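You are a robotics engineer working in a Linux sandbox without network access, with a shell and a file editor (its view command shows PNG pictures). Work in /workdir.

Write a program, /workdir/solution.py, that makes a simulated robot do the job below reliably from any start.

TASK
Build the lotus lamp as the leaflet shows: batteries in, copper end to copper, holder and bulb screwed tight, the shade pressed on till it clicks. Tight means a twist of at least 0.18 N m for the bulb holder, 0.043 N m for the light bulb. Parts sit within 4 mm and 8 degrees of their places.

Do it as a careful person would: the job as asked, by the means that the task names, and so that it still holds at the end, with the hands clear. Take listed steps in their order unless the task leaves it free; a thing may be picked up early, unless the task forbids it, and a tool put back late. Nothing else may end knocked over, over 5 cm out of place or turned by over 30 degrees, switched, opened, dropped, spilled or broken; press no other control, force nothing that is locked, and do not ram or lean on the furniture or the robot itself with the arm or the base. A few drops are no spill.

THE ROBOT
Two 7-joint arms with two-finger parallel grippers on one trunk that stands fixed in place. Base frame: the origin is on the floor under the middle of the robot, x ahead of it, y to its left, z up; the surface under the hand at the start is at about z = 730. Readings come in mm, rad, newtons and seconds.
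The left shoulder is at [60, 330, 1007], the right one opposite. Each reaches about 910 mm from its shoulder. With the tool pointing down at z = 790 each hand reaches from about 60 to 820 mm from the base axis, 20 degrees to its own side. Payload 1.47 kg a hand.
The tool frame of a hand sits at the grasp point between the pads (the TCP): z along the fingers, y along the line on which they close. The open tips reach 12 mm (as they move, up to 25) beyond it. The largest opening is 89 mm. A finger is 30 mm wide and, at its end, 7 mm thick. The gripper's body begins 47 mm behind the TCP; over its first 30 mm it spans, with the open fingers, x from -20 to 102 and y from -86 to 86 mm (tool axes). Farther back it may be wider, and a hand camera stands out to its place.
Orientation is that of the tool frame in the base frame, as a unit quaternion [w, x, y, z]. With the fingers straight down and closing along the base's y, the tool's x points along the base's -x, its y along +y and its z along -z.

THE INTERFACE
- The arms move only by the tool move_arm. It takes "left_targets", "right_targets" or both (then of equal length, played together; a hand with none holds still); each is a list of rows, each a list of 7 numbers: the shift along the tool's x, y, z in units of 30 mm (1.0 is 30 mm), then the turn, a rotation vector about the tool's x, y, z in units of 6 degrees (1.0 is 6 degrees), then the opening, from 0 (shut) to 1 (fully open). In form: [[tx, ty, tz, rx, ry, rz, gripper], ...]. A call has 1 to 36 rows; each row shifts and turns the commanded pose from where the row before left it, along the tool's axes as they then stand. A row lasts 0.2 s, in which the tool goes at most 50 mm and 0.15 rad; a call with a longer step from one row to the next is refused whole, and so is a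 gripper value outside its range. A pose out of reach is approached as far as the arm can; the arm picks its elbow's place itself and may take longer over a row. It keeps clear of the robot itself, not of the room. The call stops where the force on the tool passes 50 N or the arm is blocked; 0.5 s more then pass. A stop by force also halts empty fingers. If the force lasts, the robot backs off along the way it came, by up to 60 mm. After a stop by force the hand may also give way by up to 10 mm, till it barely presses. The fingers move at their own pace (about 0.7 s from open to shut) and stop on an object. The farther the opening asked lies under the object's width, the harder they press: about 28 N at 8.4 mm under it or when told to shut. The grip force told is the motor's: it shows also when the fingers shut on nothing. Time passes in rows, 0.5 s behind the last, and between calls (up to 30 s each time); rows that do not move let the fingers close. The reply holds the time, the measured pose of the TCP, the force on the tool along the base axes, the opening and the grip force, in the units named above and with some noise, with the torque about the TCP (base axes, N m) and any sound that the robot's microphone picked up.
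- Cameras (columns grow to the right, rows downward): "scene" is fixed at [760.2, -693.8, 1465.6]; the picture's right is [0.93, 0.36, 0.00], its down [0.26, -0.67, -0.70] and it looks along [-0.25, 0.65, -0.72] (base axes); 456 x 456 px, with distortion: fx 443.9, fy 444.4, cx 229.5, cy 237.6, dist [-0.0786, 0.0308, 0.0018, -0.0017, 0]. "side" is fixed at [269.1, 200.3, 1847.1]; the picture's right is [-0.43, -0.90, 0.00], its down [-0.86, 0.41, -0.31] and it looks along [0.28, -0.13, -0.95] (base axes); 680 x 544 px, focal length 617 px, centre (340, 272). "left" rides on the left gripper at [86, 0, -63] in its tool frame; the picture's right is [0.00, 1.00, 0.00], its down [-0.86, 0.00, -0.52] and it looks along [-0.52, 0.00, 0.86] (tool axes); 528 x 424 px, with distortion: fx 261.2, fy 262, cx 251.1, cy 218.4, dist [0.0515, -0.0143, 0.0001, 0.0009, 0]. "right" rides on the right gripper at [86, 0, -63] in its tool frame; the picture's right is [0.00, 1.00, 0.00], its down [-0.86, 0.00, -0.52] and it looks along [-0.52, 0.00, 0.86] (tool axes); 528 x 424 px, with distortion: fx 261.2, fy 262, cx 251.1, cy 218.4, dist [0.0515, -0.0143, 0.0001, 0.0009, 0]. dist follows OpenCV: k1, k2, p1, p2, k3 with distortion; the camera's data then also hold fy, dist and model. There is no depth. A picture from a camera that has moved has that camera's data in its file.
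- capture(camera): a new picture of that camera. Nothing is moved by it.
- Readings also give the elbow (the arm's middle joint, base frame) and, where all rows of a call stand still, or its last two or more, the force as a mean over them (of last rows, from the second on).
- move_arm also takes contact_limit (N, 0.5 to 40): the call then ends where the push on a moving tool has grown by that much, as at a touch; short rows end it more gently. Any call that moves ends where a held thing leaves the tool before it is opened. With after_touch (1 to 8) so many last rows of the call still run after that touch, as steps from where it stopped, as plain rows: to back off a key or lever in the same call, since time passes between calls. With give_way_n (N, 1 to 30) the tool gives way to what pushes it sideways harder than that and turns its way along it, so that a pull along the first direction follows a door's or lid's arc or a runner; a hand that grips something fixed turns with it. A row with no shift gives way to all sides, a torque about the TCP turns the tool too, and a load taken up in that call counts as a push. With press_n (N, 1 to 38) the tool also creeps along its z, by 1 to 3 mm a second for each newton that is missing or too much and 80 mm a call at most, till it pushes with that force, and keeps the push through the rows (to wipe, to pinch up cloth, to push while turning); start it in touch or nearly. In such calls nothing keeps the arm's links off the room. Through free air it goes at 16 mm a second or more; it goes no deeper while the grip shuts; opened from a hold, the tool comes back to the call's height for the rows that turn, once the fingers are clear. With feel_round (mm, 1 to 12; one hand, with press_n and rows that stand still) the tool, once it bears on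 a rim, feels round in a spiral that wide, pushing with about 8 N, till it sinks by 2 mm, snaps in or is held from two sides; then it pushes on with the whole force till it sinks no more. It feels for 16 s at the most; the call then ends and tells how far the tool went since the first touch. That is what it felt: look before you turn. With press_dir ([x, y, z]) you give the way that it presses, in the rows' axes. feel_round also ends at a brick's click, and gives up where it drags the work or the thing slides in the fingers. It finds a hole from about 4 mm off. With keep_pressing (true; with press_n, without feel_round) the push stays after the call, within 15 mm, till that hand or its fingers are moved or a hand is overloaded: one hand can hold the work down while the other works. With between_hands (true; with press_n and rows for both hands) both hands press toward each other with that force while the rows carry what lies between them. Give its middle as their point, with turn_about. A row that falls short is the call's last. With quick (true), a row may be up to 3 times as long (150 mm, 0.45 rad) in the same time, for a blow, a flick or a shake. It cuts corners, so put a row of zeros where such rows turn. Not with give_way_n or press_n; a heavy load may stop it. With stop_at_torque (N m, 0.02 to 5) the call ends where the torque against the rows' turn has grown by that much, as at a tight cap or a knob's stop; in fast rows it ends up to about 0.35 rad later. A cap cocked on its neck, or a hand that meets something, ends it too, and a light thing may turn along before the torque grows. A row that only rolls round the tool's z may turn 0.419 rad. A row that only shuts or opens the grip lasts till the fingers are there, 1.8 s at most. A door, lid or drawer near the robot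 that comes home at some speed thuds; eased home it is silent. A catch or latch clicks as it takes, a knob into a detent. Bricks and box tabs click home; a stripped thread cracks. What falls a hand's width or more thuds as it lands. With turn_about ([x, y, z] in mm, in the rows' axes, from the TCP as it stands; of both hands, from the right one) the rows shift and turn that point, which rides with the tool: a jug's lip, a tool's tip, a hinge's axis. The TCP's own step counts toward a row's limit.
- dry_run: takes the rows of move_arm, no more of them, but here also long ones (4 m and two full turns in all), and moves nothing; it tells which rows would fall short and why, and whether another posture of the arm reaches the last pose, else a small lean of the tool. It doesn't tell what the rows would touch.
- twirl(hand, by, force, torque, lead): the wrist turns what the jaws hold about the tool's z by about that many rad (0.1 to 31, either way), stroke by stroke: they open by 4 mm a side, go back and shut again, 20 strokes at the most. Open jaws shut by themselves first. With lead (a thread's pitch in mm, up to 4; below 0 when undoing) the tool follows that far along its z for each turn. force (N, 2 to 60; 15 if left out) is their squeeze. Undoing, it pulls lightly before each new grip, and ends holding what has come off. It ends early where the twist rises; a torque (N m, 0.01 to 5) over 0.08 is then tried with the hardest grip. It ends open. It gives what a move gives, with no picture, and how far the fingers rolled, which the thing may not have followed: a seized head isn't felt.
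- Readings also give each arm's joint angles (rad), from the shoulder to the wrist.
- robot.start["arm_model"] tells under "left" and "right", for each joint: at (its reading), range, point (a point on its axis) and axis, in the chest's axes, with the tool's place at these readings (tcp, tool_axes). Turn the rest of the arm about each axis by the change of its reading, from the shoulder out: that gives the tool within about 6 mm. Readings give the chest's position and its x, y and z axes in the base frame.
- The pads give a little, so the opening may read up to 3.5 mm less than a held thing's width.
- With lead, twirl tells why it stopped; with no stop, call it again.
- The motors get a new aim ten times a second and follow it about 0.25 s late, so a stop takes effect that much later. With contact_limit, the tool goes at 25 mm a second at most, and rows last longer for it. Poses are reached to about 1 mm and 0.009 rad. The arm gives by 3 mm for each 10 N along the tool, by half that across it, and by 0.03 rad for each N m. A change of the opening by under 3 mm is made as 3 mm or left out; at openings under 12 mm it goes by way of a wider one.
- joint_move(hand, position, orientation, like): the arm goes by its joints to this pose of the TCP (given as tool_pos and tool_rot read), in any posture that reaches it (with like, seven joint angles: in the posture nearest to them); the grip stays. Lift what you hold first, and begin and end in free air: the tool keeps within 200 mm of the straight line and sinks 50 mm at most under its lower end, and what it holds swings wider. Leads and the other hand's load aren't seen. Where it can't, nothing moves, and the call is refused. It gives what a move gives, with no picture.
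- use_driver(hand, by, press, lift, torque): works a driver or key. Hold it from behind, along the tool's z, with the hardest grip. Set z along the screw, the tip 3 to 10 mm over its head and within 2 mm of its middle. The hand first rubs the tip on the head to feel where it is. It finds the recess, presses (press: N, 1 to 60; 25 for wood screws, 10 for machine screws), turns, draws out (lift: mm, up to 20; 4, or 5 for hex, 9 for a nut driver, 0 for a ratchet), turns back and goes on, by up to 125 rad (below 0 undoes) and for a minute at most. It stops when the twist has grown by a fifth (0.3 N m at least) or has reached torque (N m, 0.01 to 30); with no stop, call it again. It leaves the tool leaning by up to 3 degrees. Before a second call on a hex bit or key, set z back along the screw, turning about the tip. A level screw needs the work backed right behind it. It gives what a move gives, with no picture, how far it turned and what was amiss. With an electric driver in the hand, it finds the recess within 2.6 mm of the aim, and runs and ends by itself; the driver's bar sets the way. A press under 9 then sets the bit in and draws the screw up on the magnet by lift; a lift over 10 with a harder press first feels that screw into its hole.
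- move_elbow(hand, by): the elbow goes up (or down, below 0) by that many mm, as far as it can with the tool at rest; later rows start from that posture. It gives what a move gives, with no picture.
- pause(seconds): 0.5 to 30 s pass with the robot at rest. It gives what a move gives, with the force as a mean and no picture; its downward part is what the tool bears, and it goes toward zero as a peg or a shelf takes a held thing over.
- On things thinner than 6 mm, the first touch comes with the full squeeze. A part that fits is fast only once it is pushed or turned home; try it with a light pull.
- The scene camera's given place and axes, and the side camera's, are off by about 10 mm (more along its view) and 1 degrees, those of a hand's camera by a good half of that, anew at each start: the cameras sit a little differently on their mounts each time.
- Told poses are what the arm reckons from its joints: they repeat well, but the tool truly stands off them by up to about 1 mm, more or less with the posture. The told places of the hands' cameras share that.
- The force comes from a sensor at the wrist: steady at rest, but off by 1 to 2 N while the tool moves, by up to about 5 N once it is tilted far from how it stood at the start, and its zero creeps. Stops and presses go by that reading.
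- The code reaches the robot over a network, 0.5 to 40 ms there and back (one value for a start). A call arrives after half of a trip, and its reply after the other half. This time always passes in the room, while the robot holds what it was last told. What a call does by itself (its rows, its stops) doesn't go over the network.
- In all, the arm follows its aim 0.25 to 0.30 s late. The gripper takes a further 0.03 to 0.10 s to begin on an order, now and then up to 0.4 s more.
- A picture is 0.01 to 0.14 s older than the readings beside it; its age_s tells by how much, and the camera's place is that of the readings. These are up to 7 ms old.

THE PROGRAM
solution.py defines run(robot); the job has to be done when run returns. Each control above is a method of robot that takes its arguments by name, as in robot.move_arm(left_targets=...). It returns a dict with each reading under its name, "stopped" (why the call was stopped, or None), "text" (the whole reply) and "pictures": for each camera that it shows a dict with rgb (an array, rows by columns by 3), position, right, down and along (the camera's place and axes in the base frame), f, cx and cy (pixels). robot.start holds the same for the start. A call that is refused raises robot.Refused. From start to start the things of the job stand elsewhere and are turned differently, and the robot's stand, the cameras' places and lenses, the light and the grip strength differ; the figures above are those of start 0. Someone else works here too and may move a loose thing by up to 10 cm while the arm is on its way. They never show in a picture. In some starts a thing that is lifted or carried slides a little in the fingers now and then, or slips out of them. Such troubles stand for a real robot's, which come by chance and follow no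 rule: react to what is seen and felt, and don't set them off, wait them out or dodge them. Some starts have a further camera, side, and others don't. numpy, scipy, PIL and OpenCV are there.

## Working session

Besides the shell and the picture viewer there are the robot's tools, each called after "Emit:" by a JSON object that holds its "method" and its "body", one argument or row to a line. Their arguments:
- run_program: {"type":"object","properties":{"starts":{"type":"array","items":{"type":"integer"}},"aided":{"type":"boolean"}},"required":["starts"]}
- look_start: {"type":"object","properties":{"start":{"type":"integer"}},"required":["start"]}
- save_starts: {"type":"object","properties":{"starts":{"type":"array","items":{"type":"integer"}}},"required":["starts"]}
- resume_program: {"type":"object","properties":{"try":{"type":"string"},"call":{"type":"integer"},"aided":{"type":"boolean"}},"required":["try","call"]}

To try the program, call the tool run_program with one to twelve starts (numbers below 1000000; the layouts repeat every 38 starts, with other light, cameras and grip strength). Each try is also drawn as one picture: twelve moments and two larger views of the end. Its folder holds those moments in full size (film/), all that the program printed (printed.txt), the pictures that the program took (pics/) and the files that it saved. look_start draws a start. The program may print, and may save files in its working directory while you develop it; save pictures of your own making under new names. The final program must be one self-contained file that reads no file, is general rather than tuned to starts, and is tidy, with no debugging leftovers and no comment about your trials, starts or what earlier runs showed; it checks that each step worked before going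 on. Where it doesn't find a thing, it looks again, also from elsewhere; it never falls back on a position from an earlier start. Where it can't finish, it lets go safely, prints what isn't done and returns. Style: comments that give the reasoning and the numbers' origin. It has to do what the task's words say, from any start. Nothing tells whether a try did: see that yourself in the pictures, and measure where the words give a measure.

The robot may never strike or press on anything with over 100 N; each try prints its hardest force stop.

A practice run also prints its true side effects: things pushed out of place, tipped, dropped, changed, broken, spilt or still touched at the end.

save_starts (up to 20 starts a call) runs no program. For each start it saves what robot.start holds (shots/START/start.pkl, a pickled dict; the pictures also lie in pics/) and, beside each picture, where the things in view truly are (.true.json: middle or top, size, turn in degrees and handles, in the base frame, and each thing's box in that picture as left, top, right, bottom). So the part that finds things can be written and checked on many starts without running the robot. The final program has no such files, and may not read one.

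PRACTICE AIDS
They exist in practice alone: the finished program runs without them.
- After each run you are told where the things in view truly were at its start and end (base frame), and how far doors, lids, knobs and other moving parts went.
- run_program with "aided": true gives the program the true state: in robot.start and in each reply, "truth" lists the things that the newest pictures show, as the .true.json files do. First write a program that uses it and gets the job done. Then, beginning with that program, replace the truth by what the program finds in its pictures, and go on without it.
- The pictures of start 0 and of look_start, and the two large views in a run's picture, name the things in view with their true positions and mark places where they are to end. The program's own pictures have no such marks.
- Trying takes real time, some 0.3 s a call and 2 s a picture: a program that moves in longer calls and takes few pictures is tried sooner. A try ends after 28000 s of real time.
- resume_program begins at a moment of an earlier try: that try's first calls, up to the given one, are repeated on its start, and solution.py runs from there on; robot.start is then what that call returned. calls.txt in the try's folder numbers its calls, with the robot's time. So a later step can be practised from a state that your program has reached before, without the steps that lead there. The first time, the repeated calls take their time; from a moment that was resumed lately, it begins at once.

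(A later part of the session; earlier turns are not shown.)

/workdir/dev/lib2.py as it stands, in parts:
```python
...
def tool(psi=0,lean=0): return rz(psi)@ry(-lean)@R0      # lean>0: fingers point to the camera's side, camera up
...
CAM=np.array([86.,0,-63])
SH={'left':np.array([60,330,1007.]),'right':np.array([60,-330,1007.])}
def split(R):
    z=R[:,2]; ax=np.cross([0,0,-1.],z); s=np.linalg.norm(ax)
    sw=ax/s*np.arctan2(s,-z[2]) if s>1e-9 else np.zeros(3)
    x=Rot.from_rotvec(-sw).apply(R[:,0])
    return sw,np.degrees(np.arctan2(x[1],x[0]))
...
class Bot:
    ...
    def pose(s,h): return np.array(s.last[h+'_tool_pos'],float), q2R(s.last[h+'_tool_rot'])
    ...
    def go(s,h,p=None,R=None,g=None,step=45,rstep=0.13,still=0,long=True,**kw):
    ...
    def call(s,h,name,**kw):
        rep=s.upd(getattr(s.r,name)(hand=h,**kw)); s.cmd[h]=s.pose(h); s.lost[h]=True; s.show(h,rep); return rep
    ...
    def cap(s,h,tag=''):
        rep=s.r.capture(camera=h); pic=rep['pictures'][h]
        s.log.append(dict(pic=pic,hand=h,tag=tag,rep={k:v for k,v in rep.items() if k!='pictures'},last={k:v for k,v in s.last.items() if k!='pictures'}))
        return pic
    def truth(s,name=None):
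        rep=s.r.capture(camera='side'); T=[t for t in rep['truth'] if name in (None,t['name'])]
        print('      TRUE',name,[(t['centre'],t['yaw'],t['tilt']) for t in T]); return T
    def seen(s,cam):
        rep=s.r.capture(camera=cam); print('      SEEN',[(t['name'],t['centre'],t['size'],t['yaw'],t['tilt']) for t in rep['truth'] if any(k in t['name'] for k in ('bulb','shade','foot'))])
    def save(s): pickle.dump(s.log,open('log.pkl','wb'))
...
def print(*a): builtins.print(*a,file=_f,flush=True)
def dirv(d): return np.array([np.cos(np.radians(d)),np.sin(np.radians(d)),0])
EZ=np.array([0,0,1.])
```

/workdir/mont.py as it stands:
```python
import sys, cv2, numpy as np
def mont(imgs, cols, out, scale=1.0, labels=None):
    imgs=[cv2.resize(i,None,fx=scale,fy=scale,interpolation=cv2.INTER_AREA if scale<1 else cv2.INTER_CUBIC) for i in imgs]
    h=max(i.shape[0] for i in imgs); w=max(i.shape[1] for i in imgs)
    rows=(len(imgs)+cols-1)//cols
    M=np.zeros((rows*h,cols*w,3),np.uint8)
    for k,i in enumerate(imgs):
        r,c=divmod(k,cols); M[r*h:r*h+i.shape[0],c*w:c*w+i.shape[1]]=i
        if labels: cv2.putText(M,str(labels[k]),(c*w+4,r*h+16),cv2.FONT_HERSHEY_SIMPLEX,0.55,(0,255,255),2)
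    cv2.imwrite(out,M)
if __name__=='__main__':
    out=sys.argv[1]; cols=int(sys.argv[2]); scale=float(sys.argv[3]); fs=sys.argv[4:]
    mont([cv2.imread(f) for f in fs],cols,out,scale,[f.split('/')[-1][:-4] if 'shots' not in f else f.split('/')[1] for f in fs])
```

View /workdir/tmp/a.png

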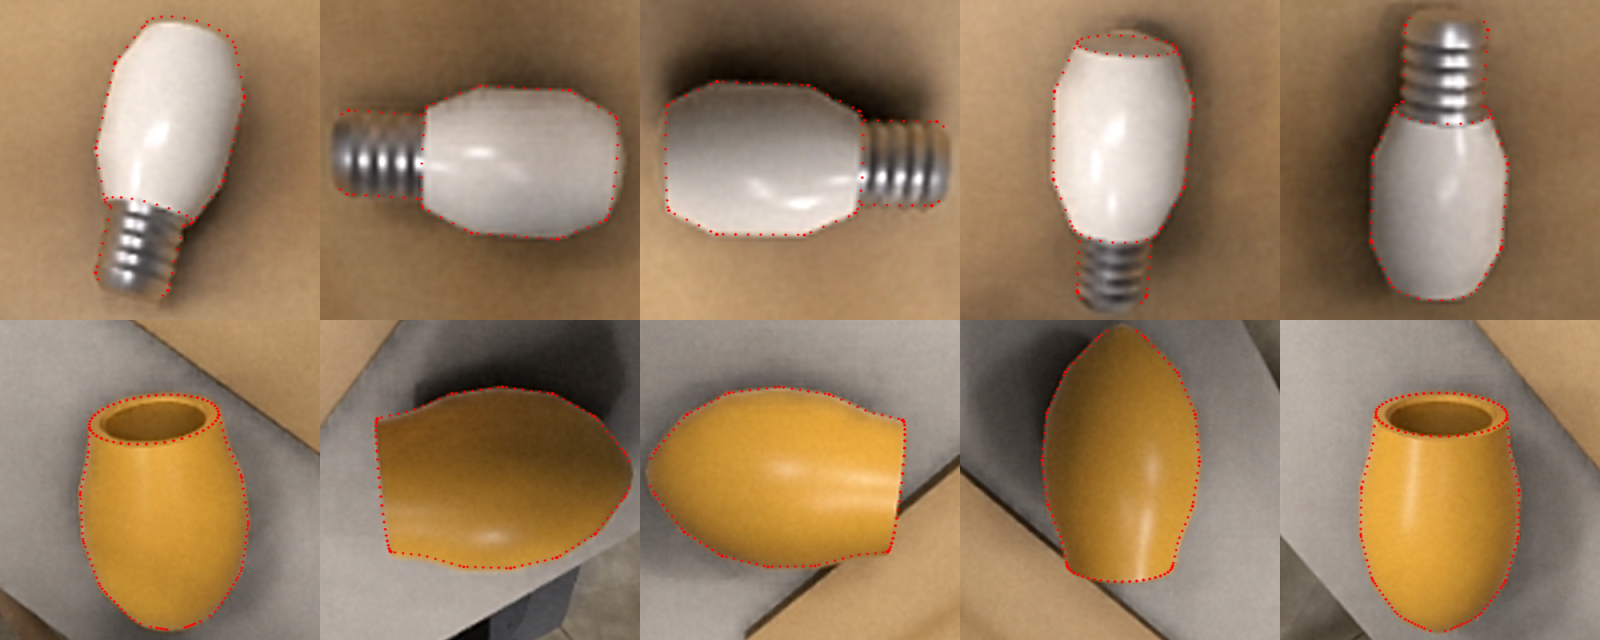

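```bash
cd /workdir; cat > dev/e14.py <<'E'
def run(robot):
    b=Bot(robot); h='right'; b.grip[h]=47.5/89; b.grip['left']=47/89
    F=np.array([555.3,78.8,0.]); b.go(h,F+EZ*1040,still=1); b.go(h,[400,-250,1030],tool(0),still=1)
    def side():
        b.cap('left')
    R=tool(-30,75); b.go('left',F+EZ*985-R[:,2]*130,R,g=1,still=1)
    print('== bulb'); R=tool(-13.3,2); p=np.array([465.6,-307.7,747.6])-R[:,2]*16
    b.go(h,p+EZ*80,R,g=40/89); b.go(h,p+EZ*30,still=2); b.go(h,p,step=5,contact_limit=4); b.go(h,g=0,still=1); b.go(h,p+EZ*80); b.cap(h,'bulb')
    b.go(h,[450,-150,1050],tool(30)); R=tool(40,90); q=F-R[:,2]*16+EZ*(978+29)
    b.go(h,q+EZ*30-R[:,2]*60,R); b.go(h,q+EZ*20,still=2); b.go(h,q+EZ*4,still=2); b.cap(h,'bulb'); side()
    b.go(h,q-EZ*13,step=3,contact_limit=4); b.cap(h); side()
    b.go(h,g=34/89,still=3); side(); q=b.pose(h)[0]
    b.go(h,q-R[:,2]*50); b.go(h,q-R[:,2]*70+EZ*60); side()
    b.go(h,F+EZ*1070,tool(40),still=2); b.cap(h); b.go(h,F+EZ*(q[2]-8+25),step=5,contact_limit=3); side()
    for k in range(4):
        r=b.call(h,'twirl',by=12,force=15,torque=0.06,lead=1.5); side()
        if r['stopped']: break
    b.grip[h]=r[h+'_finger_gap']/89; b.go(h,F+EZ*1070,still=1); side(); b.seen(h)
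    b.go(h,[400,-250,1060],tool(0),still=1)
    print('== shade'); R=tool(-125,-7); p=np.array([342.5,-367,752.3])-R[:,2]*10
    b.go(h,p+EZ*100,R,g=62/89); b.go(h,p+EZ*45,still=2); b.go(h,p,step=6,contact_limit=4); b.go(h,g=0,still=1); b.go(h,p+EZ*80); b.cap(h,'shade')
    b.go(h,[450,-150,1070],tool(30)); R=tool(40,90); q=F-R[:,2]*10+EZ*(964+30)
    b.go(h,q+EZ*80-R[:,2]*60,R); b.go(h,q+EZ*70,still=2); b.go(h,q+EZ*56,still=2); b.cap(h,'shade'); side()
    b.go(h,q-EZ*5,step=4,contact_limit=6); b.cap(h); side()
    b.go(h,g=56/89,still=3); side(); q=b.pose(h)[0]
    b.go(h,q-R[:,2]*60); b.go(h,q-R[:,2]*70+EZ*80); side()
    b.go(h,F+EZ*1085,tool(40),g=12/89,still=2); b.go(h,F+EZ*1040,step=4,contact_limit=4); side()
    for k in range(8):
        r=b.go(h,b.cmd[h][0]-EZ*2,step=1,still=2)
        if 'click' in r['text'] or r[h+'_wrist_force'][2]>38: break
    side(); b.go(h,F+EZ*1085,still=1); side(); b.seen(h)
    b.go(h,[400,-250,1060],tool(0),still=1)
    b.save()
E
cat dev/lib2.py dev/e14.py > solution.py
```

```text
(no output)
```

Emit:
{"method": "resume_program", "body": {
  "try": "runs/015_start0",
  "call": 236,
  "aided": true
}}

```text
start 0: the program ran to its end; ended at 617 s after 71 calls; force stops 0; side effects: none; picture: runs/017_start0/film.png
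truly, at the start (base frame, mm): lamp foot middle [555.0, 79.0, 844.0], turned 114.0 degrees; battery middle [384.0, -119.0, 743.0], turned -78.0 degrees; battery middle [397.0, -182.0, 743.0], turned -78.0 degrees; foot cover middle [619.0, -357.0, 756.0], turned 93.0 degrees; stem sleeve middle [601.0, -263.0, 744.0], turned 143.0 degrees; leaf pair middle [657.0, -90.0, 743.0], turned 23.0 degrees; stem sleeve middle [452.0, -219.0, 744.0], turned -13.0 degrees; leaf pair middle [667.0, -179.0, 743.0], turned -168.0 degrees; stem sleeve middle [606.0, -17.0, 738.0], turned -177.0 degrees; calyx middle [466.0, 348.0, 743.0], turned 173.0 degrees; large petal tier middle [658.0, 482.0, 752.0], turned -62.0 degrees; spacer middle [508.0, 541.0, 740.0], turned 50.0 degrees; medium petal tier middle [593.0, 257.0, 757.0], turned 151.0 degrees; spacer middle [377.0, 260.0, 740.0], turned -16.0 degrees; small petal tier middle [368.0, 474.0, 758.0], turned -39.0 degrees; stamen crown middle [460.0, 267.0, 741.0], turned -97.0 degrees
truly, at the end (base frame, mm): lamp foot middle [555.0, 79.0, 844.0], turned 113.0 degrees; battery middle [383.0, -119.0, 743.0], turned -78.0 degrees; battery middle [396.0, -182.0, 743.0], turned -78.0 degrees; foot cover middle [555.0, 79.0, 764.0], turned 133.0 degrees; stem sleeve middle [555.0, 79.0, 792.0], turned -168.0 degrees; leaf pair middle [555.0, 79.0, 835.0], turned 78.0 degrees; leaf pair middle [555.0, 79.0, 807.0], turned 174.0 degrees; calyx middle [552.0, 81.0, 863.0], turned 147.0 degrees; large petal tier middle [555.0, 79.0, 885.0], turned -85.0 degrees; medium petal tier middle [555.0, 79.0, 915.0], turned 133.0 degrees; small petal tier middle [555.0, 79.0, 942.0], turned -58.0 degrees; stamen crown middle [555.0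, 79.0, 941.0], turned -126.0 degrees; bulb holder middle [555.0, 79.0, 962.0], turned -176.0 degrees; bud shade middle [555.0, 79.0, 999.0], turned -141.0 degrees; parts board middle [516.0, -220.0, 739.0], turned -78.0 degrees; parts board middle [500.0, 390.0, 733.0], turned -93.0 degrees
```

```bash
cd /workdir; cat runs/017_start0/log.txt | sed -e 's/the force on the tool changed by as much[^]]*/TOUCH/' -e "s/('foot cover[^)]*)//" -e 's/ j7.* t [0-9.]*//' | cut -c1-260; python3 - <<'E'
import glob,cv2
from mont import mont
fs=[f for f in sorted(glob.glob('runs/017_start0/pics/*left.png')) if int(f.split('/')[-1][:3])>278]
mont([cv2.imread(f)[60:330,150:350] for f in fs],8,'tmp/a.png',1,[f[-12:-9] for f in fs])
E
```

```text
r [ 555.1   79.  1039.7] e [-0.2  0.2 -0.3] 0.00 F [-0.2, -0.2, 0.5] T [0.02, -0.03, -0.01] gap 47.5 0.1 
r [ 400.2 -250.2 1029.9] e [ 0.2 -0.2 -0.1] 0.28 F [-0.3, 0.2, 0.7] T [-0.03, -0.05, -0.01] gap 47.5 0.1 
l [ 446.7  141.4 1018.9] e [ 0.1 -0.2  0.3] 0.35 F [0.2, -0.5, 0.0] T [0.06, 0.02, 0.09] gap 88.4 0.0 
== bulb
r [ 465.3 -307.7  843.5] e [ 0.2 -0.1 -0.1] 0.35 F [-0.2, -0.5, 0.7] T [0.06, -0.02, -0.01] gap 39.6 0.1 
r [ 464.8 -307.9  793.8] e [-0.3 -0.3  0.2] 0.27 F [-0.3, -0.1, 0.6] T [0.01, -0.06, -0.01] gap 39.6 0.1 
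r [ 465.3 -307.6  763.6] e [ 0.2 -0.   0. ] 0.27 F [-0.1, -0.1, 0.8] T [0.0, -0.02, 0.01] gap 39.6 0.2 
r [ 465.3 -307.5  763.6] e [0.2 0.1 0. ] 0.27 F [-0.2, -0.2, 0.8] T [0.01, -0.03, 0.0] gap 22.1 27.9 
r [ 465.3 -307.9  843.9] e [ 0.2 -0.3  0.3] 0.08 F [-0.2, -0.1, 0.4] T [0.01, -0.04, -0.01] gap 22.1 27.9 
r [ 449.6 -149.4 1049.4] e [-0.4  0.6 -0.6] 0.26 F [-0.5, -0.1, 0.4] T [0.0, -0.09, 0.0] gap 22.1 27.9 
r [ 496.7   29.8 1036.9] e [-0.4 -0.1 -0.1] 0.08 F [1.1, 0.3, 1.2] T [-0.14, 0.17, 0.07] gap 22.1 27.4 
r [ 543.2   68.9 1026.3] e [ 0.2  0.4 -0.7] 0.08 F [0.6, 0.2, 1.1] T [-0.13, 0.15, 0.03] gap 22.1 28.3 
r [ 543.4   68.7 1011.1] e [0.4 0.2 0.1] 0.05 F [1.0, 0.4, 1.1] T [-0.13, 0.15, 0.06] gap 22.1 27.5 
r [ 542.1   68.4 1000.7] e [-0.9 -0.1  6.7] 0.09 F [0.4, -0.5, 1.5] T [0.04, 0.18, 0.05] gap 22.1 28.6 ["stopped in row 6 (right hand): TOUCH]
r [ 543.1   68.9 1000.7] e [0.  0.4 0. ] 0.05 F [0.7, 0.6, 1.1] T [-0.11, 0.13, 0.01] gap 33.7 0.2 
r [ 504.9   37.3 1000.8] e [0.1 0.5 0.1] 0.05 F [1.0, 0.5, 1.3] T [-0.14, 0.16, 0.04] gap 33.7 0.1 
r [ 489.5   24.2 1061. ] e [0.  0.3 0.3] 0.26 F [0.8, 0.4, 1.3] T [-0.15, 0.16, 0.04] gap 33.7 0.0 
r [ 555.5   79.1 1070. ] e [0.2 0.3 0. ] 0.18 F [-0.4, -0.4, 0.7] T [0.04, -0.06, -0.01] gap 33.7 0.0 
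r [ 555.2   78.9 1017.8] e [-0.1  0.1  0.1] 0.18 F [-0.6, -0.3, 0.3] T [0.02, -0.11, 0.0] gap 33.7 0.1 
r [ 554.6   78.7 1012.2] e   F [-0.5, -0.4, 0.6] T [0.05, -0.08, -0.01] gap 32.7 0.1 ['fingers rolled: 12.008', 'strokes: 5']
r [ 554.1   78.1 1012.2] e   F [-0.3, -0.3, 0.3] T [0.04, -0.05, 0.0] gap 32.7 0.1 ['fingers rolled: 0.175', 'strokes: 2', 'stopped: the twist at the wrist rose to the torque asked for']
r [ 555.4   78.3 1070.1] e [ 0.1 -0.5  0.1] 0.33 F [-0.4, -0.5, 0.2] T [0.05, -0.05, -0.01] gap 32.7 0.0 
      SEEN [('lamp foot', [555.0, 79.0, 844.0], [120.0, 120.0, 228.0], 113.0, 0), , ('bulb holder', [555.0, 79.0, 962.0], [32.0, 32.0, 33.0], -176.0, 0), ('light bulb', [555.0, 79.0, 988.0], [22.0, 22.0, 45.0], -138.0, 0), ('bud shade', [341.0, -369.0, 752.0],
r [ 398.3 -249.4 1060.4] e [-1.7  0.6  0.4] 0.28 F [-0.4, -0.3, 0.3] T [0.04, -0.08, -0.01] gap 32.7 0.1 
== shade
r [ 340.8 -367.7  862.4] e [-1.   0.3  0.2] 0.40 F [-0.2, -0.1, 0.5] T [0.0, -0.04, -0.01] gap 61.7 0.0 
r [ 340.3 -368.1  807.7] e [-1.5 -0.1  0.5] 0.34 F [-0.5, -0.2, 0.4] T [0.0, -0.08, -0.01] gap 61.7 0.1 
r [ 340.9 -367.9  762.7] e [-0.9  0.1  0.5] 0.34 F [-0.5, -0.4, 0.5] T [0.05, -0.08, -0.01] gap 61.7 0.0 
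r [ 340.9 -368.4  762.8] e [-0.9 -0.4  0.6] 0.29 F [-0.5, -0.5, 0.5] T [0.04, -0.09, -0.01] gap 43.9 27.7 
r [ 341.4 -367.6  843.9] e [-0.4  0.4  1.7] 0.29 F [-0.6, -0.4, 0.6] T [0.03, -0.1, 0.0] gap 43.9 27.7 
r [ 450.6 -149.1 1070. ] e [0.6 0.9 0. ] 0.27 F [-0.4, -0.2, 0.3] T [0.04, -0.05, 0.0] gap 43.9 27.7 
r [ 501.6   33.6 1074.5] e [-0.1 -0.2  0.5] 0.40 F [0.8, 0.4, 0.6] T [-0.08, 0.09, 0.05] gap 43.9 27.3 
r [ 548.7   72.9 1063.4] e [ 1.1  0.5 -0.6] 0.16 F [0.7, 0.4, 0.7] T [-0.1, 0.11, 0.02] gap 43.9 27.9 
r [ 547.8   72.7 1049.8] e [ 0.2  0.3 -0.2] 0.16 F [0.5, 0.4, 0.8] T [-0.1, 0.12, 0.0] gap 43.9 27.6 
r [547.4  72.4 997.3] e [-0.2  0.   8.3] 0.41 F [0.4, 0.8, 2.3] T [-0.06, 0.09, -0.01] gap 43.9 28.1 ["stopped in row 16 (right hand): TOUCH]
r [548.4  72.8 996.5] e [ 0.8  0.4 -0.8] 0.13 F [0.6, 0.6, 1.0] T [-0.1, 0.12, -0.02] gap 55.4 0.0 
r [502.7  34.1 996.4] e [ 0.3 -0.1 -0.1] 0.20 F [0.5, 0.3, 1.0] T [-0.11, 0.13, 0.03] gap 55.4 0.1 
r [ 494.7   28.2 1075.6] e [-0.1  0.4 -0.9] 0.32 F [0.4, 0.5, 0.7] T [-0.08, 0.09, -0.02] gap 55.4 0.0 
r [ 554.7   78.1 1084.4] e [-0.6 -0.7 -0.6] 1.56 F [-0.9, -0.4, 0.4] T [0.06, -0.14, -0.01] gap 11.9 0.1 
r [ 555.2   79.  1051.6] e [-0.1  0.2 11.6] 1.02 F [-0.7, -0.6, 0.7] T [0.07, -0.1, 0.0] gap 11.9 0.1 ["stopped in row 12 (right hand): TOUCH]
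r [ 555.2   79.1 1051.4] e [-0.   0.4  1.8] 1.13 F [-1.1, -0.7, 3.3] T [0.06, -0.09, -0.01] gap 12.5 0.0 
r [ 555.1   79.  1051.2] e [-0.1  0.3  3.6] 0.83 F [-0.7, -0.4, 6.0] T [0.1, -0.07, 0.0] gap 12.5 0.5 
r [ 555.1   78.9 1051.2] e [-0.1  0.2  5.6] 1.04 F [-1.0, -0.8, 7.9] T [0.08, -0.05, 0.01] gap 12.9 0.5 
r [ 555.2   78.7 1051.2] e [-0.  -0.   7.6] 1.07 F [-1.5, -0.5, 8.9] T [0.12, -0.08, 0.01] gap 12.9 0.6 
r [ 555.2   79.1 1051.1] e [-0.   0.4  9.5] 1.17 F [-1.7, -1.1, 11.4] T [0.06, -0.07, 0.01] gap 12.9 0.5 
r [ 555.2   78.9 1050.9] e [-0.   0.2 11.3] 1.31 F [-1.7, -0.7, 14.0] T [0.09, -0.04, 0.02] gap 12.9 0.2 
r [ 555.3   78.9 1050.8] e [ 0.1  0.2 13.2] 1.56 F [-1.9, -0.7, 16.1] T [0.09, -0.05, 0.0] gap 12.9 0.7 
r [ 555.2   79.  1050.7] e [-0.   0.3 15.1] 1.67 F [-1.5, -0.7, 18.5] T [0.07, -0.08, 0.0] gap 13.2 0.7 
r [ 555.1   78.  1085.5] e [-0.2 -0.8  0.5] 0.81 F [-0.3, -0.6, 0.2] T [0.07, -0.06, -0.01] gap 11.9 0.0 
      SEEN [('lamp foot', [555.0, 79.0, 844.0], [120.0, 120.0, 228.0], 113.0, 0), , ('bulb holder', [555.0, 79.0, 962.0], [32.0, 32.0, 33.0], -176.0, 0), ('light bulb', [555.0, 79.0, 988.0], [22.0, 22.0, 45.0], -138.0, 0), ('bud shade', [555.0, 79.0, 999.0], [
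r [ 399.1 -250.6 1057.5] e [-0.9 -0.6 -2.5] 0.47 F [-0.6, -0.5, 0.2] T [0.06, -0.09, -0.01] gap 11.9 0.0 
```

View /workdir/tmp/a.png

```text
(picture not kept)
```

```bash
cd /workdir; tail -17 runs/017_start0/calls.txt | head -6; cat > dev/e15.py <<'E'
def run(robot):
    b=Bot(robot); h='right'; b.grip[h]=12/89; b.grip['left']=1
    F=np.array([555.3,78.8,0.])
    for n in (10,20,28,34,38):
        r=b.go(h,still=4,press_n=n); print(r['right_mean force'])
        if 'click' in r['text']: break
    b.cap('left'); b.go(h,F+EZ*1085,still=1); b.cap('left'); b.seen(h); print(robot.capture(camera=h)['truth'])
    b.go(h,[400,-250,1060],tool(0),still=1)
E
cat dev/lib2.py dev/e15.py > solution.py
```

```text
291 595.0 s capture
292 599.5 s move_arm
293 602.3 s move_arm
294 602.3 s capture
295 603.7 s move_arm
296 605.0 s move_arm
```

Emit:
{"method": "resume_program", "body": {
  "try": "runs/017_start0",
  "call": 293,
  "aided": true
}}

```text
start 0: the program ran to its end; ended at 615 s after 11 calls; force stops 0; side effects: none; picture: runs/018_start0/film.png
truly, at the start (base frame, mm): lamp foot middle [555.0, 79.0, 844.0], turned 114.0 degrees; battery middle [384.0, -119.0, 743.0], turned -78.0 degrees; battery middle [397.0, -182.0, 743.0], turned -78.0 degrees; foot cover middle [619.0, -357.0, 756.0], turned 93.0 degrees; stem sleeve middle [601.0, -263.0, 744.0], turned 143.0 degrees; leaf pair middle [657.0, -90.0, 743.0], turned 23.0 degrees; stem sleeve middle [452.0, -219.0, 744.0], turned -13.0 degrees; leaf pair middle [667.0, -179.0, 743.0], turned -168.0 degrees; stem sleeve middle [606.0, -17.0, 738.0], turned -177.0 degrees; calyx middle [466.0, 348.0, 743.0], turned 173.0 degrees; large petal tier middle [658.0, 482.0, 752.0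], turned -62.0 degrees; spacer middle [508.0, 541.0, 740.0], turned 50.0 degrees; medium petal tier middle [593.0, 257.0, 757.0], turned 151.0 degrees; spacer middle [377.0, 260.0, 740.0], turned -16.0 degrees; small petal tier middle [368.0, 474.0, 758.0], turned -39.0 degrees; stamen crown middle [460.0, 267.0, 741.0], turned -97.0 degrees
truly, at the end (base frame, mm): lamp foot middle [555.0, 78.0, 844.0], turned 113.0 degrees; battery middle [383.0, -119.0, 743.0], turned -78.0 degrees; battery middle [396.0, -182.0, 743.0], turned -78.0 degrees; foot cover middle [554.0, 78.0, 764.0], turned 133.0 degrees; stem sleeve middle [555.0, 78.0, 792.0], turned -168.0 degrees; leaf pair middle [555.0, 78.0, 835.0], turned 78.0 degrees; leaf pair middle [555.0, 78.0, 807.0], turned 174.0 degrees; calyx middle [552.0, 80.0, 863.0], turned 147.0 degrees; large petal tier middle [555.0, 79.0, 885.0], turned -85.0 degrees; medium petal tier middle [555.0, 78.0, 915.0], turned 133.0 degrees; small petal tier middle [555.0, 78.0, 942.0], turned -58.0 degrees; stamen crown middle [555.0, 79.0, 941.0], turned -126.0 degrees; bulb holder middle [555.0, 78.0, 962.0], turned -176.0 degrees; bud shade middle [555.0, 78.0, 998.0], turned -142.0 degrees; parts board middle [516.0, -220.0, 739.0], turned -78.0 degrees; parts board middle [500.0, 390.0, 733.0], turned -93.0 degrees
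```

```bash
cd /workdir; cat runs/018_start0/log.txt | sed -e "s/('foot cover[^)]*)//" | cut -c1-420 | grep -v "^\[{"; grep -o "{'name': '[a-z ]*\(shade\|bulb\|holder\)'[^}]*}" runs/018_start0/log.txt
```

```text
r [ 555.3   78.8 1051.1] e [ 0.1  0.1 -0.7] 0.26 F [-1.1, -0.8, 8.8] T [0.12, -0.05, -0.01] gap 12.9 1.0 j7 0.04 t 603.9 
[-1.11, -0.68, 7.09]
r [ 555.4   78.8 1050.6] e [ 0.1  0.  -0.5] 0.87 F [-1.3, -0.7, 18.9] T [0.1, -0.04, -0.01] gap 13.2 0.7 j7 0.04 t 605.4 
[-1.38, -0.94, 17.61]
r [ 555.3   79.1 1049.8] e [-0.1  0.3 -0.8] 0.49 F [-4.0, -2.6, 27.6] T [0.02, 0.02, -0.01] gap 13.5 2.1 j7 0.04 t 607.0 ['heard: snap']
[-3.65, -2.38, 25.88]
r [ 555.2   79.3 1049.6] e [-0.1  0.2 -0.2] 0.41 F [-2.9, -2.2, 34.2] T [0.0, -0.03, 0.02] gap 13.2 17.3 j7 0.04 t 609.1 
[-3.14, -2.23, 33.36]
r [ 555.1   79.4 1049.6] e [-0.1  0.1  0. ] 0.57 F [-3.7, -2.9, 37.7] T [0.01, 0.02, 0.02] gap 13.2 17.5 j7 0.04 t 610.7 
[-3.55, -2.7, 37.26]
r [ 557.1   78.8 1052.1] e [  1.8   0.  -32.9] 2.47 F [-0.6, -0.4, 0.2] T [0.05, -0.1, 0.0] gap 11.9 0.0 j7 0.03 t 612.0 ['stopped in row 2 (right hand): the held thing left the tool; the commanded pose is now the measured one']
      SEEN [('lamp foot', [555.0, 79.0, 844.0], [120.0, 120.0, 228.0], 113.0, 0), , ('bulb holder', [555.0, 79.0, 962.0], [32.0, 32.0, 33.0], -176.0, 0), ('light bulb', [555.0, 79.0, 988.0], [22.0, 22.0, 45.0], -138.0, 0), ('bud shade', [555.0, 79.0, 998.0], [45.0, 45.0, 64.0], -142.0, 0)]
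r [ 399.4 -249.7 1060.7] e [-0.6  0.3  0.7] 0.16 F [-0.4, -0.4, 0.3] T [0.05, -0.07, -0.01] gap 11.9 0.0 j7 0.25 t 614.9 
{'name': 'bulb holder', 'centre': [555.0, 79.0, 962.0], 'size': [32.0, 32.0, 33.0], 'yaw': -176.0, 'tilt': 0, 'foot_top_z': [946.0, 979.0]}
{'name': 'light bulb', 'centre': [555.0, 79.0, 988.0], 'size': [22.0, 22.0, 45.0], 'yaw': -138.0, 'tilt': 0, 'foot_top_z': [966.0, 1011.0]}
{'name': 'bud shade', 'centre': [555.0, 79.0, 998.0], 'size': [45.0, 45.0, 64.0], 'yaw': -142.0, 'tilt': 0, 'foot_top_z': [966.0, 1030.0]}
```

```bash
cd /workdir; cat > dev/e16.py <<'E'
def run(robot):
    b=Bot(robot); h='right'
    b.go('left',[400,330,1060]); b.go('left',[400,330,1060],tool(0),still=1)
    b.go(h,[400,-250,1030],tool(0),still=1)
    F=np.array([555.3,78.8,0.]); u=dirv(24); v=dirv(114)
    R=tool(-66,50); b.go('left',F+EZ*760-R[:,2]*170,R,still=1)
    for c,psi,side in (((384,-119),12,-1),((397,-182),192,1)):
        print('== battery')
        R=tool(psi,36); c=np.array([*c,743.])
        corner=c-dirv(psi)*3-EZ*5.5
        p=corner-R@np.array([-15,0,25.])
        b.go(h,p+EZ*100,R,g=28/89,still=1); b.go(h,p+EZ*15,still=2); b.go(h,p,step=5,contact_limit=5); b.go(h,g=0,still=1)
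        inhand=b.pose(h)[1].T@(c-b.pose(h)[0])
        b.go(h,p+EZ*120); b.cap(h,'bat')
        roll=Rot.from_rotvec(u*np.radians(-10*side)).as_matrix()
        R=roll@tool(24,36); pitch=Rot.from_rotvec(v*np.radians(7)).as_matrix(); R1=pitch@R
        seat=F+v*25*side+EZ*751
        p=seat-R@inhand; p1=seat+EZ*11.5-R1@inhand
        b.go(h,p1+EZ*100-u*90,R1)
        b.go(h,p1+EZ*20-u*60)
        b.go(h,p1+EZ*10-u*4,still=2); b.go(h,p1-u*4,step=3,contact_limit=3); b.cap('left')
        b.go(h,p1+u*3,step=.7,contact_limit=2); b.cap('left'); b.cap(h)
        du=(b.pose(h)[0]-p1)@u; print('du',du)
        b.go(h,p+u*(du-.2)+EZ*7,R,step=2,rstep=.03,contact_limit=4); b.cap('left')
        b.go(h,p+u*(du-.2)-EZ*2,step=2,contact_limit=4); b.cap('left'); b.truth('battery')
        b.go(h,g=18/89,still=2); b.cap('left')
        b.go(h,p+EZ*20,still=1); b.truth('battery')
        q=seat+EZ*7-R@np.array([-15,0,25.])
        b.go(h,q+EZ*10,g=0,still=2); b.go(h,q-EZ*3,step=2,contact_limit=3); b.cap('left')
        for k in range(8):
            r=b.go(h,b.cmd[h][0]-EZ*1.5,step=1)
            if r[h+'_wrist_force'][2]>35 or 'heard' in r['text'] or r['stopped']: break
        b.go(h,q+EZ*15,still=1); b.cap('left')
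        b.go(h,p+EZ*30-u*60); b.cap(h); b.truth('battery'); b.truth('lamp foot')
        b.go(h,p+EZ*110-u*90)
        b.go(h,[400,-200,900],tool(0),still=1)
    b.save()
E
cat dev/lib2.py dev/e16.py > solution.py
```

```text
(no output)
```

Emit:
{"method": "run_program", "body": {
  "starts": [0],
  "aided": true
}}

```text
start 0: the program ran to its end; ended at 96 s after 88 calls; force stops 0; side effects: none; picture: runs/019_start0/film.png
truly, at the start (base frame, mm): lamp foot middle [555.0, 79.0, 844.0], turned 114.0 degrees; battery middle [384.0, -119.0, 743.0], turned -78.0 degrees; battery middle [397.0, -182.0, 743.0], turned -78.0 degrees; foot cover middle [619.0, -357.0, 756.0], turned 93.0 degrees; stem sleeve middle [601.0, -263.0, 744.0], turned 143.0 degrees; leaf pair middle [657.0, -90.0, 743.0], turned 23.0 degrees; stem sleeve middle [452.0, -219.0, 744.0], turned -13.0 degrees; leaf pair middle [667.0, -179.0, 743.0], turned -168.0 degrees; stem sleeve middle [606.0, -17.0, 738.0], turned -177.0 degrees; calyx middle [466.0, 348.0, 743.0], turned 173.0 degrees; large petal tier middle [658.0, 482.0, 752.0], turned -62.0 degrees; spacer middle [508.0, 541.0, 740.0], turned 50.0 degrees; medium petal tier middle [593.0, 257.0, 757.0], turned 151.0 degrees; spacer middle [377.0, 260.0, 740.0], turned -16.0 degrees; small petal tier middle [368.0, 474.0, 758.0], turned -39.0 degrees; stamen crown middle [460.0, 267.0, 741.0], turned -97.0 degrees
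truly, at the end (base frame, mm): lamp foot middle [556.0, 79.0, 844.0], turned 114.0 degrees; battery middle [561.0, 55.0, 757.0], turned -64.0 degrees; battery middle [545.0, 102.0, 751.0], turned 114.0 degrees; foot cover middle [619.0, -357.0, 756.0], turned 93.0 degrees; stem sleeve middle [601.0, -263.0, 744.0], turned 143.0 degrees; leaf pair middle [657.0, -90.0, 743.0], turned 23.0 degrees; stem sleeve middle [452.0, -218.0, 744.0], turned -13.0 degrees; leaf pair middle [667.0, -179.0, 743.0], turned -168.0 degrees; stem sleeve middle [606.0, -17.0, 738.0], turned -177.0 degrees; calyx middle [466.0, 348.0, 743.0], turned 173.0 degrees; large petal tier middle [658.0, 482.0, 752.0], turned -62.0 degrees; spacer middle [508.0, 541.0, 740.0], turned 50.0 degrees; medium petal tier middle [593.0, 257.0, 757.0], turned 151.0 degrees; spacer middle [377.0, 260.0, 740.0], turned -16.0 degrees; small petal tier middle [368.0, 474.0, 758.0], turned -39.0 degrees; stamen crown middle [460.0, 267.0, 741.0], turned -97.0 degrees
```

```bash
cd /workdir; cat runs/019_start0/log.txt | sed -e 's/the force on the tool changed by as much[^]]*/TOUCH/' -e 's/ j7.* t [0-9.]*//' | cut -c1-220; python3 - <<'E'
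import glob,cv2
from mont import mont
fs=[f for f in sorted(glob.glob('runs/019_start0/pics/*left.png'))][1:]
mont([cv2.imread(f)[110:250,175:335] for f in fs],7,'tmp/a.png',1.45,[f[-12:-9] for f in fs])
E
```

```text
l [ 399.7  329.7 1059.9] e [-0.3 -0.3 -0.1] 0.36 F [-0.2, 0.0, -0.1] T [0.01, -0.03, 0.01] gap 88.8 0.1 
l [ 400.1  329.7 1059.8] e [ 0.1 -0.3 -0.2] 0.20 F [0.0, -0.1, 0.1] T [0.01, -0.01, 0.0] gap 88.8 0.0 
r [ 399.8 -249.9 1029.6] e [-0.2  0.1 -0.4] 0.20 F [0.1, 0.1, 0.4] T [-0.02, 0.01, 0.01] gap 88.8 0.0 
l [503.  197.7 869.1] e [ 0.7 -0.1 -0.2] 0.28 F [0.1, -0.4, -0.1] T [0.04, 0.03, 0.05] gap 88.8 0.1 
== battery
r [ 379.9 -121.5  866.3] e [ 1.3 -1.3 -0.2] 0.09 F [0.0, 0.2, 0.7] T [-0.05, 0.06, -0.03] gap 27.7 0.1 
r [ 379.1 -120.5  781.7] e [ 0.5 -0.3  0.2] 0.09 F [0.1, 0.2, 0.7] T [-0.03, 0.07, -0.02] gap 27.7 0.1 
r [ 378.9 -120.9  766.8] e [ 0.3 -0.7  0.3] 0.09 F [0.1, 0.3, 0.7] T [-0.05, 0.08, -0.02] gap 27.7 0.1 
r [ 378.8 -120.8  766.8] e [ 0.2 -0.6  0.3] 0.09 F [0.0, 0.3, 0.6] T [-0.06, 0.05, -0.03] gap 13.9 27.7 
r [ 378.8 -120.5  886.9] e [ 0.2 -0.3  0.4] 0.32 F [-0.3, 0.4, 0.5] T [-0.04, 0.02, -0.03] gap 13.9 28.3 
r [483.3  14.2 886. ] e [ 0.4  0.3 -0.3] 0.31 F [0.0, 0.2, 0.2] T [-0.05, 0.03, -0.02] gap 13.9 27.9 
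r [510.3  25.3 805.7] e [ 0.  -0.8 -0.6] 0.18 F [-0.1, 0.1, 0.2] T [-0.04, 0.03, -0.02] gap 13.9 27.4 
r [562.   48.  796.2] e [ 0.6 -0.9 -0.1] 0.04 F [-0.2, 0.0, 0.7] T [-0.02, 0.02, -0.01] gap 13.9 28.3 
r [561.9  48.  792. ] e [ 0.5 -0.9  5.7] 0.14 F [-0.1, 0.0, 0.0] T [-0.06, 0.03, 0.01] gap 13.9 27.8 ["stopped in row 4 (right hand): TOUCH]
r [562.1  48.1 792. ] e [-5.7 -3.6  5.7] 0.13 F [-0.6, -0.3, 0.6] T [-0.01, 0.04, 0.04] gap 13.9 28.3 ["stopped in row 2 (right hand): TOUCH]
du -3.7251112733964273
r [560.1  47.7 785.4] e [ 1.2 -0.1  4.1] 1.06 F [0.3, 0.3, 0.4] T [-0.09, 0.09, -0.01] gap 13.9 27.9 ["stopped in row 6 (right hand): TOUCH]
r [560.8  47.9 783.9] e [ 1.9  0.1 11.6] 1.12 F [0.1, 0.1, 0.3] T [-0.05, 0.05, -0.02] gap 13.5 28.1 ["stopped in row 5 (right hand): TOUCH]
      TRUE battery [([563.0, 54.0, 761.0], -64.0, 102), ([397.0, -182.0, 743.0], -78.0, 90)]
r [559.9  47.4 784.4] e [ 0.1 -0.7  0.4] 1.12 F [0.1, 0.2, 0.5] T [-0.05, 0.05, -0.02] gap 17.5 0.2 
r [562.7  48.6 794.7] e [ 0.2 -0.7  0.4] 1.06 F [0.2, 0.3, 0.4] T [-0.07, 0.06, -0.01] gap 17.5 0.0 
      TRUE battery [([563.0, 55.0, 757.0], -62.0, 107), ([397.0, -182.0, 743.0], -78.0, 90)]
r [565.6  49.5 796.6] e [ 0.4 -0.8 -0. ] 1.12 F [0.1, 0.3, 0.4] T [-0.06, 0.05, -0.02] gap 0.0 23.1 
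r [566.2  50.4 791.3] e [1.  0.1 7.7] 0.64 F [0.3, 0.2, 1.2] T [-0.1, 0.09, -0.01] gap 0.0 22.8 ["stopped in row 6 (right hand): TOUCH]
r [565.4  50.1 791.2] e [ 0.1 -0.   1.4] 0.54 F [0.4, 0.4, 2.9] T [-0.06, 0.05, -0.02] gap 0.0 21.7 
r [565.6  50.1 791. ] e [ 0.3 -0.   2.7] 0.39 F [-0.4, -0.6, 5.6] T [-0.05, 0.08, 0.0] gap 0.0 21.7 
r [566.1  50.3 790.6] e [0.8 0.2 3.8] 0.36 F [-0.5, -0.6, 6.9] T [-0.08, 0.09, -0.01] gap 0.0 21.9 
r [566.7  50.3 790.4] e [1.4 0.2 5.1] 0.26 F [-0.8, -0.9, 8.0] T [-0.09, 0.09, -0.02] gap 0.0 22.4 
r [566.9  50.4 790.3] e [1.6 0.3 6.5] 0.28 F [-0.8, -2.1, 9.4] T [-0.11, 0.09, -0.02] gap 0.0 22.3 
r [567.4  50.9 790. ] e [2.1 0.8 7.7] 0.14 F [-0.4, -2.2, 11.4] T [-0.1, 0.08, -0.01] gap 0.0 22.5 
r [567.5  50.9 789.9] e [2.2 0.8 9.1] 0.05 F [-0.8, -1.4, 12.4] T [-0.09, 0.1, -0.02] gap 0.0 21.9 
r [567.8  51.4 789.8] e [ 2.5  1.3 10.5] 0.19 F [-1.1, -2.4, 13.5] T [-0.07, 0.09, -0.01] gap 0.0 21.9 
r [565.3  51.3 802.1] e [0.1 1.  0.5] 0.64 F [0.2, 0.1, 0.4] T [-0.04, 0.05, 0.01] gap 0.0 22.7 
r [508.5  24.8 805.1] e [ 0.8 -0.1  0.8] 0.52 F [0.2, 0.2, 0.6] T [-0.06, 0.07, -0.01] gap 0.0 22.2 
      TRUE battery [([561.0, 55.0, 757.0], -64.0, 107), ([397.0, -182.0, 743.0], -78.0, 90)]
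      TRUE lamp foot [([555.0, 79.0, 844.0], 114.0, 0)]
r [481.   12.7 885.1] e [ 0.8 -0.   0.8] 0.26 F [0.3, 0.2, 0.4] T [-0.05, 0.06, -0.01] gap 0.0 22.4 
r [ 400.6 -199.4  901.7] e [0.6 0.6 1.7] 0.26 F [0.3, 0.0, 0.3] T [0.0, 0.04, -0.01] gap 0.0 22.4 
== battery
r [ 402.5 -180.2  867.6] e [0.1 0.6 1.1] 0.37 F [0.1, 0.3, 0.2] T [-0.04, -0.01, 0.0] gap 28.1 0.0 
r [ 403.1 -180.4  782.4] e [0.7 0.4 0.9] 0.34 F [0.1, 0.4, 0.4] T [-0.05, -0.03, 0.01] gap 28.1 0.0 
r [ 402.8 -180.5  766.6] e [0.4 0.3 0.1] 0.34 F [0.2, 0.1, 0.4] T [-0.02, -0.04, 0.0] gap 28.1 0.0 
r [ 402.7 -180.6  766.6] e [0.3 0.2 0.1] 0.51 F [0.0, 0.3, 0.5] T [-0.03, -0.04, 0.01] gap 13.9 28.4 
r [ 402.5 -180.7  888.1] e [0.1 0.1 1.6] 0.51 F [0.0, 0.2, -0.3] T [-0.04, -0.01, 0.01] gap 13.9 27.6 
r [460.4  67.5 886.9] e [1.8 0.2 0.6] 0.28 F [-0.1, -0.2, 0.5] T [0.0, 0.02, 0.01] gap 13.9 28.1 
r [487.7  79.4 807. ] e [ 1.7 -0.1  0.7] 0.22 F [-0.3, 0.3, 0.3] T [-0.05, 0.01, -0.03] gap 13.9 27.9 
r [537.9 102.2 796.5] e [ 0.8 -0.1  0.2] 0.31 F [-2.6, -1.3, 1.2] T [0.04, -0.15, -0.1] gap 13.9 28.6 
r [538.1 102.3 796.2] e [1.  0.  9.9] 0.43 F [-0.4, -0.1, -0.2] T [0.0, 0.02, -0.03] gap 13.9 28.1 ["stopped in row 3 (right hand): TOUCH]
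r [537.7 102.3 796.3] e [-5.8 -2.8 10. ] 0.27 F [-1.0, -0.3, 0.2] T [0.0, -0.02, -0.05] gap 13.9 27.9 ["stopped in row 3 (right hand): TOUCH]
du -3.454136976534923
r [537.3 101.6 784.7] e [2.5 0.4 3.4] 0.73 F [1.0, 0.4, -0.2] T [0.0, 0.01, 0.0] gap 13.9 27.5 ["stopped in row 8 (right hand): TOUCH]
r [537.7 101.4 784.1] e [ 2.9  0.2 11.8] 0.69 F [1.2, 0.7, -0.1] T [-0.01, -0.01, -0.01] gap 13.9 28.0 ["stopped in row 4 (right hand): TOUCH]
      TRUE battery [([561.0, 55.0, 757.0], -64.0, 107), ([545.0, 100.0, 761.0], 114.0, 89)]
r [536.  101.3 784.1] e [ 0.6 -0.2 -0.1] 1.04 F [-1.4, 1.3, -0.2] T [-0.03, 0.05, -0.04] gap 17.5 0.0 
r [539.1 103.1 794.7] e [1.  0.4 0.4] 1.02 F [0.4, 2.3, 0.4] T [-0.01, 0.04, 0.02] gap 17.2 0.1 
      TRUE battery [([561.0, 55.0, 757.0], -64.0, 107), ([544.0, 102.0, 751.0], 114.0, 90)]
r [541.3 104.8 796.2] e [ 0.6 -0.4 -0.4] 0.59 F [0.1, 0.3, 0.5] T [-0.04, 0.06, -0.02] gap 0.0 19.8 
r [541.5 105.2 786. ] e [ 0.8 -0.   2.4] 0.59 F [0.0, 0.0, 1.0] T [-0.01, 0.07, -0.02] gap 0.0 20.0 ["stopped in row 7 (right hand): TOUCH]
r [541.7 104.8 786. ] e [ 0.9 -0.4  1.5] 0.59 F [-0.7, 0.4, 3.0] T [-0.03, 0.03, -0.04] gap 0.0 20.4 
r [541.4 105.3 785.8] e [0.6 0.1 2.8] 0.52 F [-1.5, 0.2, 5.7] T [-0.04, 0.08, -0.04] gap 0.0 20.0 
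r [541.4 105.3 785.8] e [0.6 0.1 4.3] 0.41 F [-2.1, -0.4, 7.1] T [-0.06, 0.09, -0.03] gap 0.0 20.3 
r [541.4 105.3 785.8] e [0.6 0.1 5.8] 0.41 F [-3.3, -1.5, 10.2] T [-0.1, 0.12, -0.04] gap 0.0 20.0 
r [541.4 105.4 785.7] e [0.6 0.2 7.2] 0.41 F [-3.8, -2.2, 11.8] T [-0.11, 0.16, -0.03] gap 0.0 20.2 
r [540.9 106.3 785.2] e [0.1 1.1 8.2] 0.29 F [-4.9, -1.4, 13.5] T [-0.13, 0.1, -0.05] gap 0.0 21.6 
r [541.  106.6 785.1] e [0.2 1.4 9.6] 0.22 F [-5.5, -1.5, 15.0] T [-0.14, 0.12, -0.06] gap 0.0 22.4 
r [541.7 106.6 784.8] e [ 0.9  1.4 10.8] 0.27 F [-5.3, -1.8, 15.6] T [-0.17, 0.18, -0.06] gap 0.0 21.9 
r [542.3 103.6 801.1] e [ 1.6 -1.6 -0.5] 0.64 F [-0.1, 0.2, 0.5] T [-0.04, 0.02, -0.03] gap 0.0 20.2 
r [483.2  78.3 804.9] e [-0.1 -0.   0.6] 0.29 F [-0.4, 0.0, 0.0] T [0.0, -0.04, -0.01] gap 0.0 20.2 
      TRUE battery [([561.0, 55.0, 757.0], -64.0, 107), ([545.0, 102.0, 751.0], 114.0, 90)]
      TRUE lamp foot [([556.0, 79.0, 844.0], 114.0, 0)]
r [456.2  65.1 884. ] e [ 0.3 -1.  -0.3] 0.40 F [0.2, 0.2, 0.2] T [-0.04, 0.05, -0.02] gap 0.0 20.4 
r [ 400.2 -199.6  901.3] e [0.2 0.4 1.3] 0.34 F [-0.2, 0.0, 0.2] T [-0.01, -0.04, -0.02] gap 0.0 20.4 
```

View /workdir/tmp/a.png

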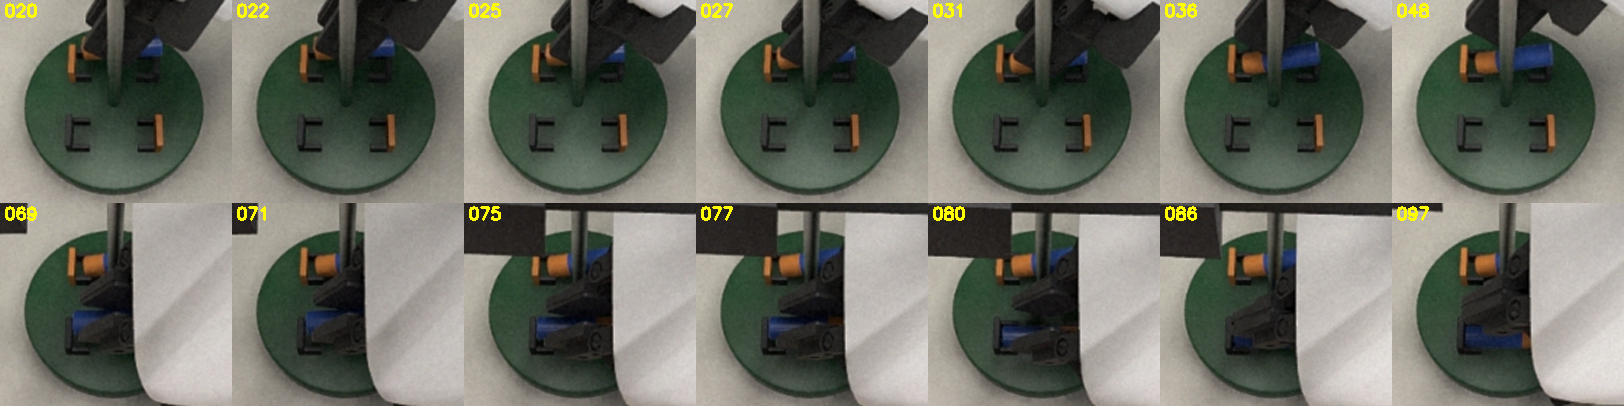

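```bash
cd /workdir; cat > dev/e17.py <<'E'
def run(robot):
    b=Bot(robot)
    b.go('left',[400,330,1060]); b.go('left',[400,330,1060],tool(0),still=1)
    b.go('right',[400,-250,1030],tool(0),still=1)
    up=np.array([0.5,0,0.866]); n=np.array([-0.866,0,0.5]); o=np.array([805,295,731.])
    R=tool(0,91.1)
    for h,L in (('left',[(140,238),(62,150),(140,150),(220,150),(220,50)]),('right',[(300,238),(380,238),(300,150),(365,50),(265,50)])):
        b.go(h,[680,SH[h][1]*.8,1060],R)
        for u,v in L:
            c=o+[0,-u,0]+up*v+n*128
            p=c-R@CAM
            if h=='left' and p[2]<1000 and abs(p[1]-79)<120: pass
            b.go(h,[p[0]-20,p[1],p[2]] ,R); b.go(h,p,R,still=1); b.cap(h)
        b.go(h,[700,SH[h][1]*.8,1060],R); b.go(h,[400,SH[h][1],1060],tool(0),still=1)
E
python3 - <<'E'
exec(open('/workdir/dev/lib2.py').read().split('class Bot')[0])
up=np.array([0.5,0,0.866]); n=np.array([-0.866,0,0.5]); o=np.array([805,295,731.]);R=tool(0,91.1)
for u,v in [(140,238),(220,50),(365,50)]: print(o+[0,-u,0]+up*v+n*128-R@CAM)
E
```

```text
[877.79 155.   916.33]
[783.79  75.   753.53]
[783.79 -70.   753.53]
```

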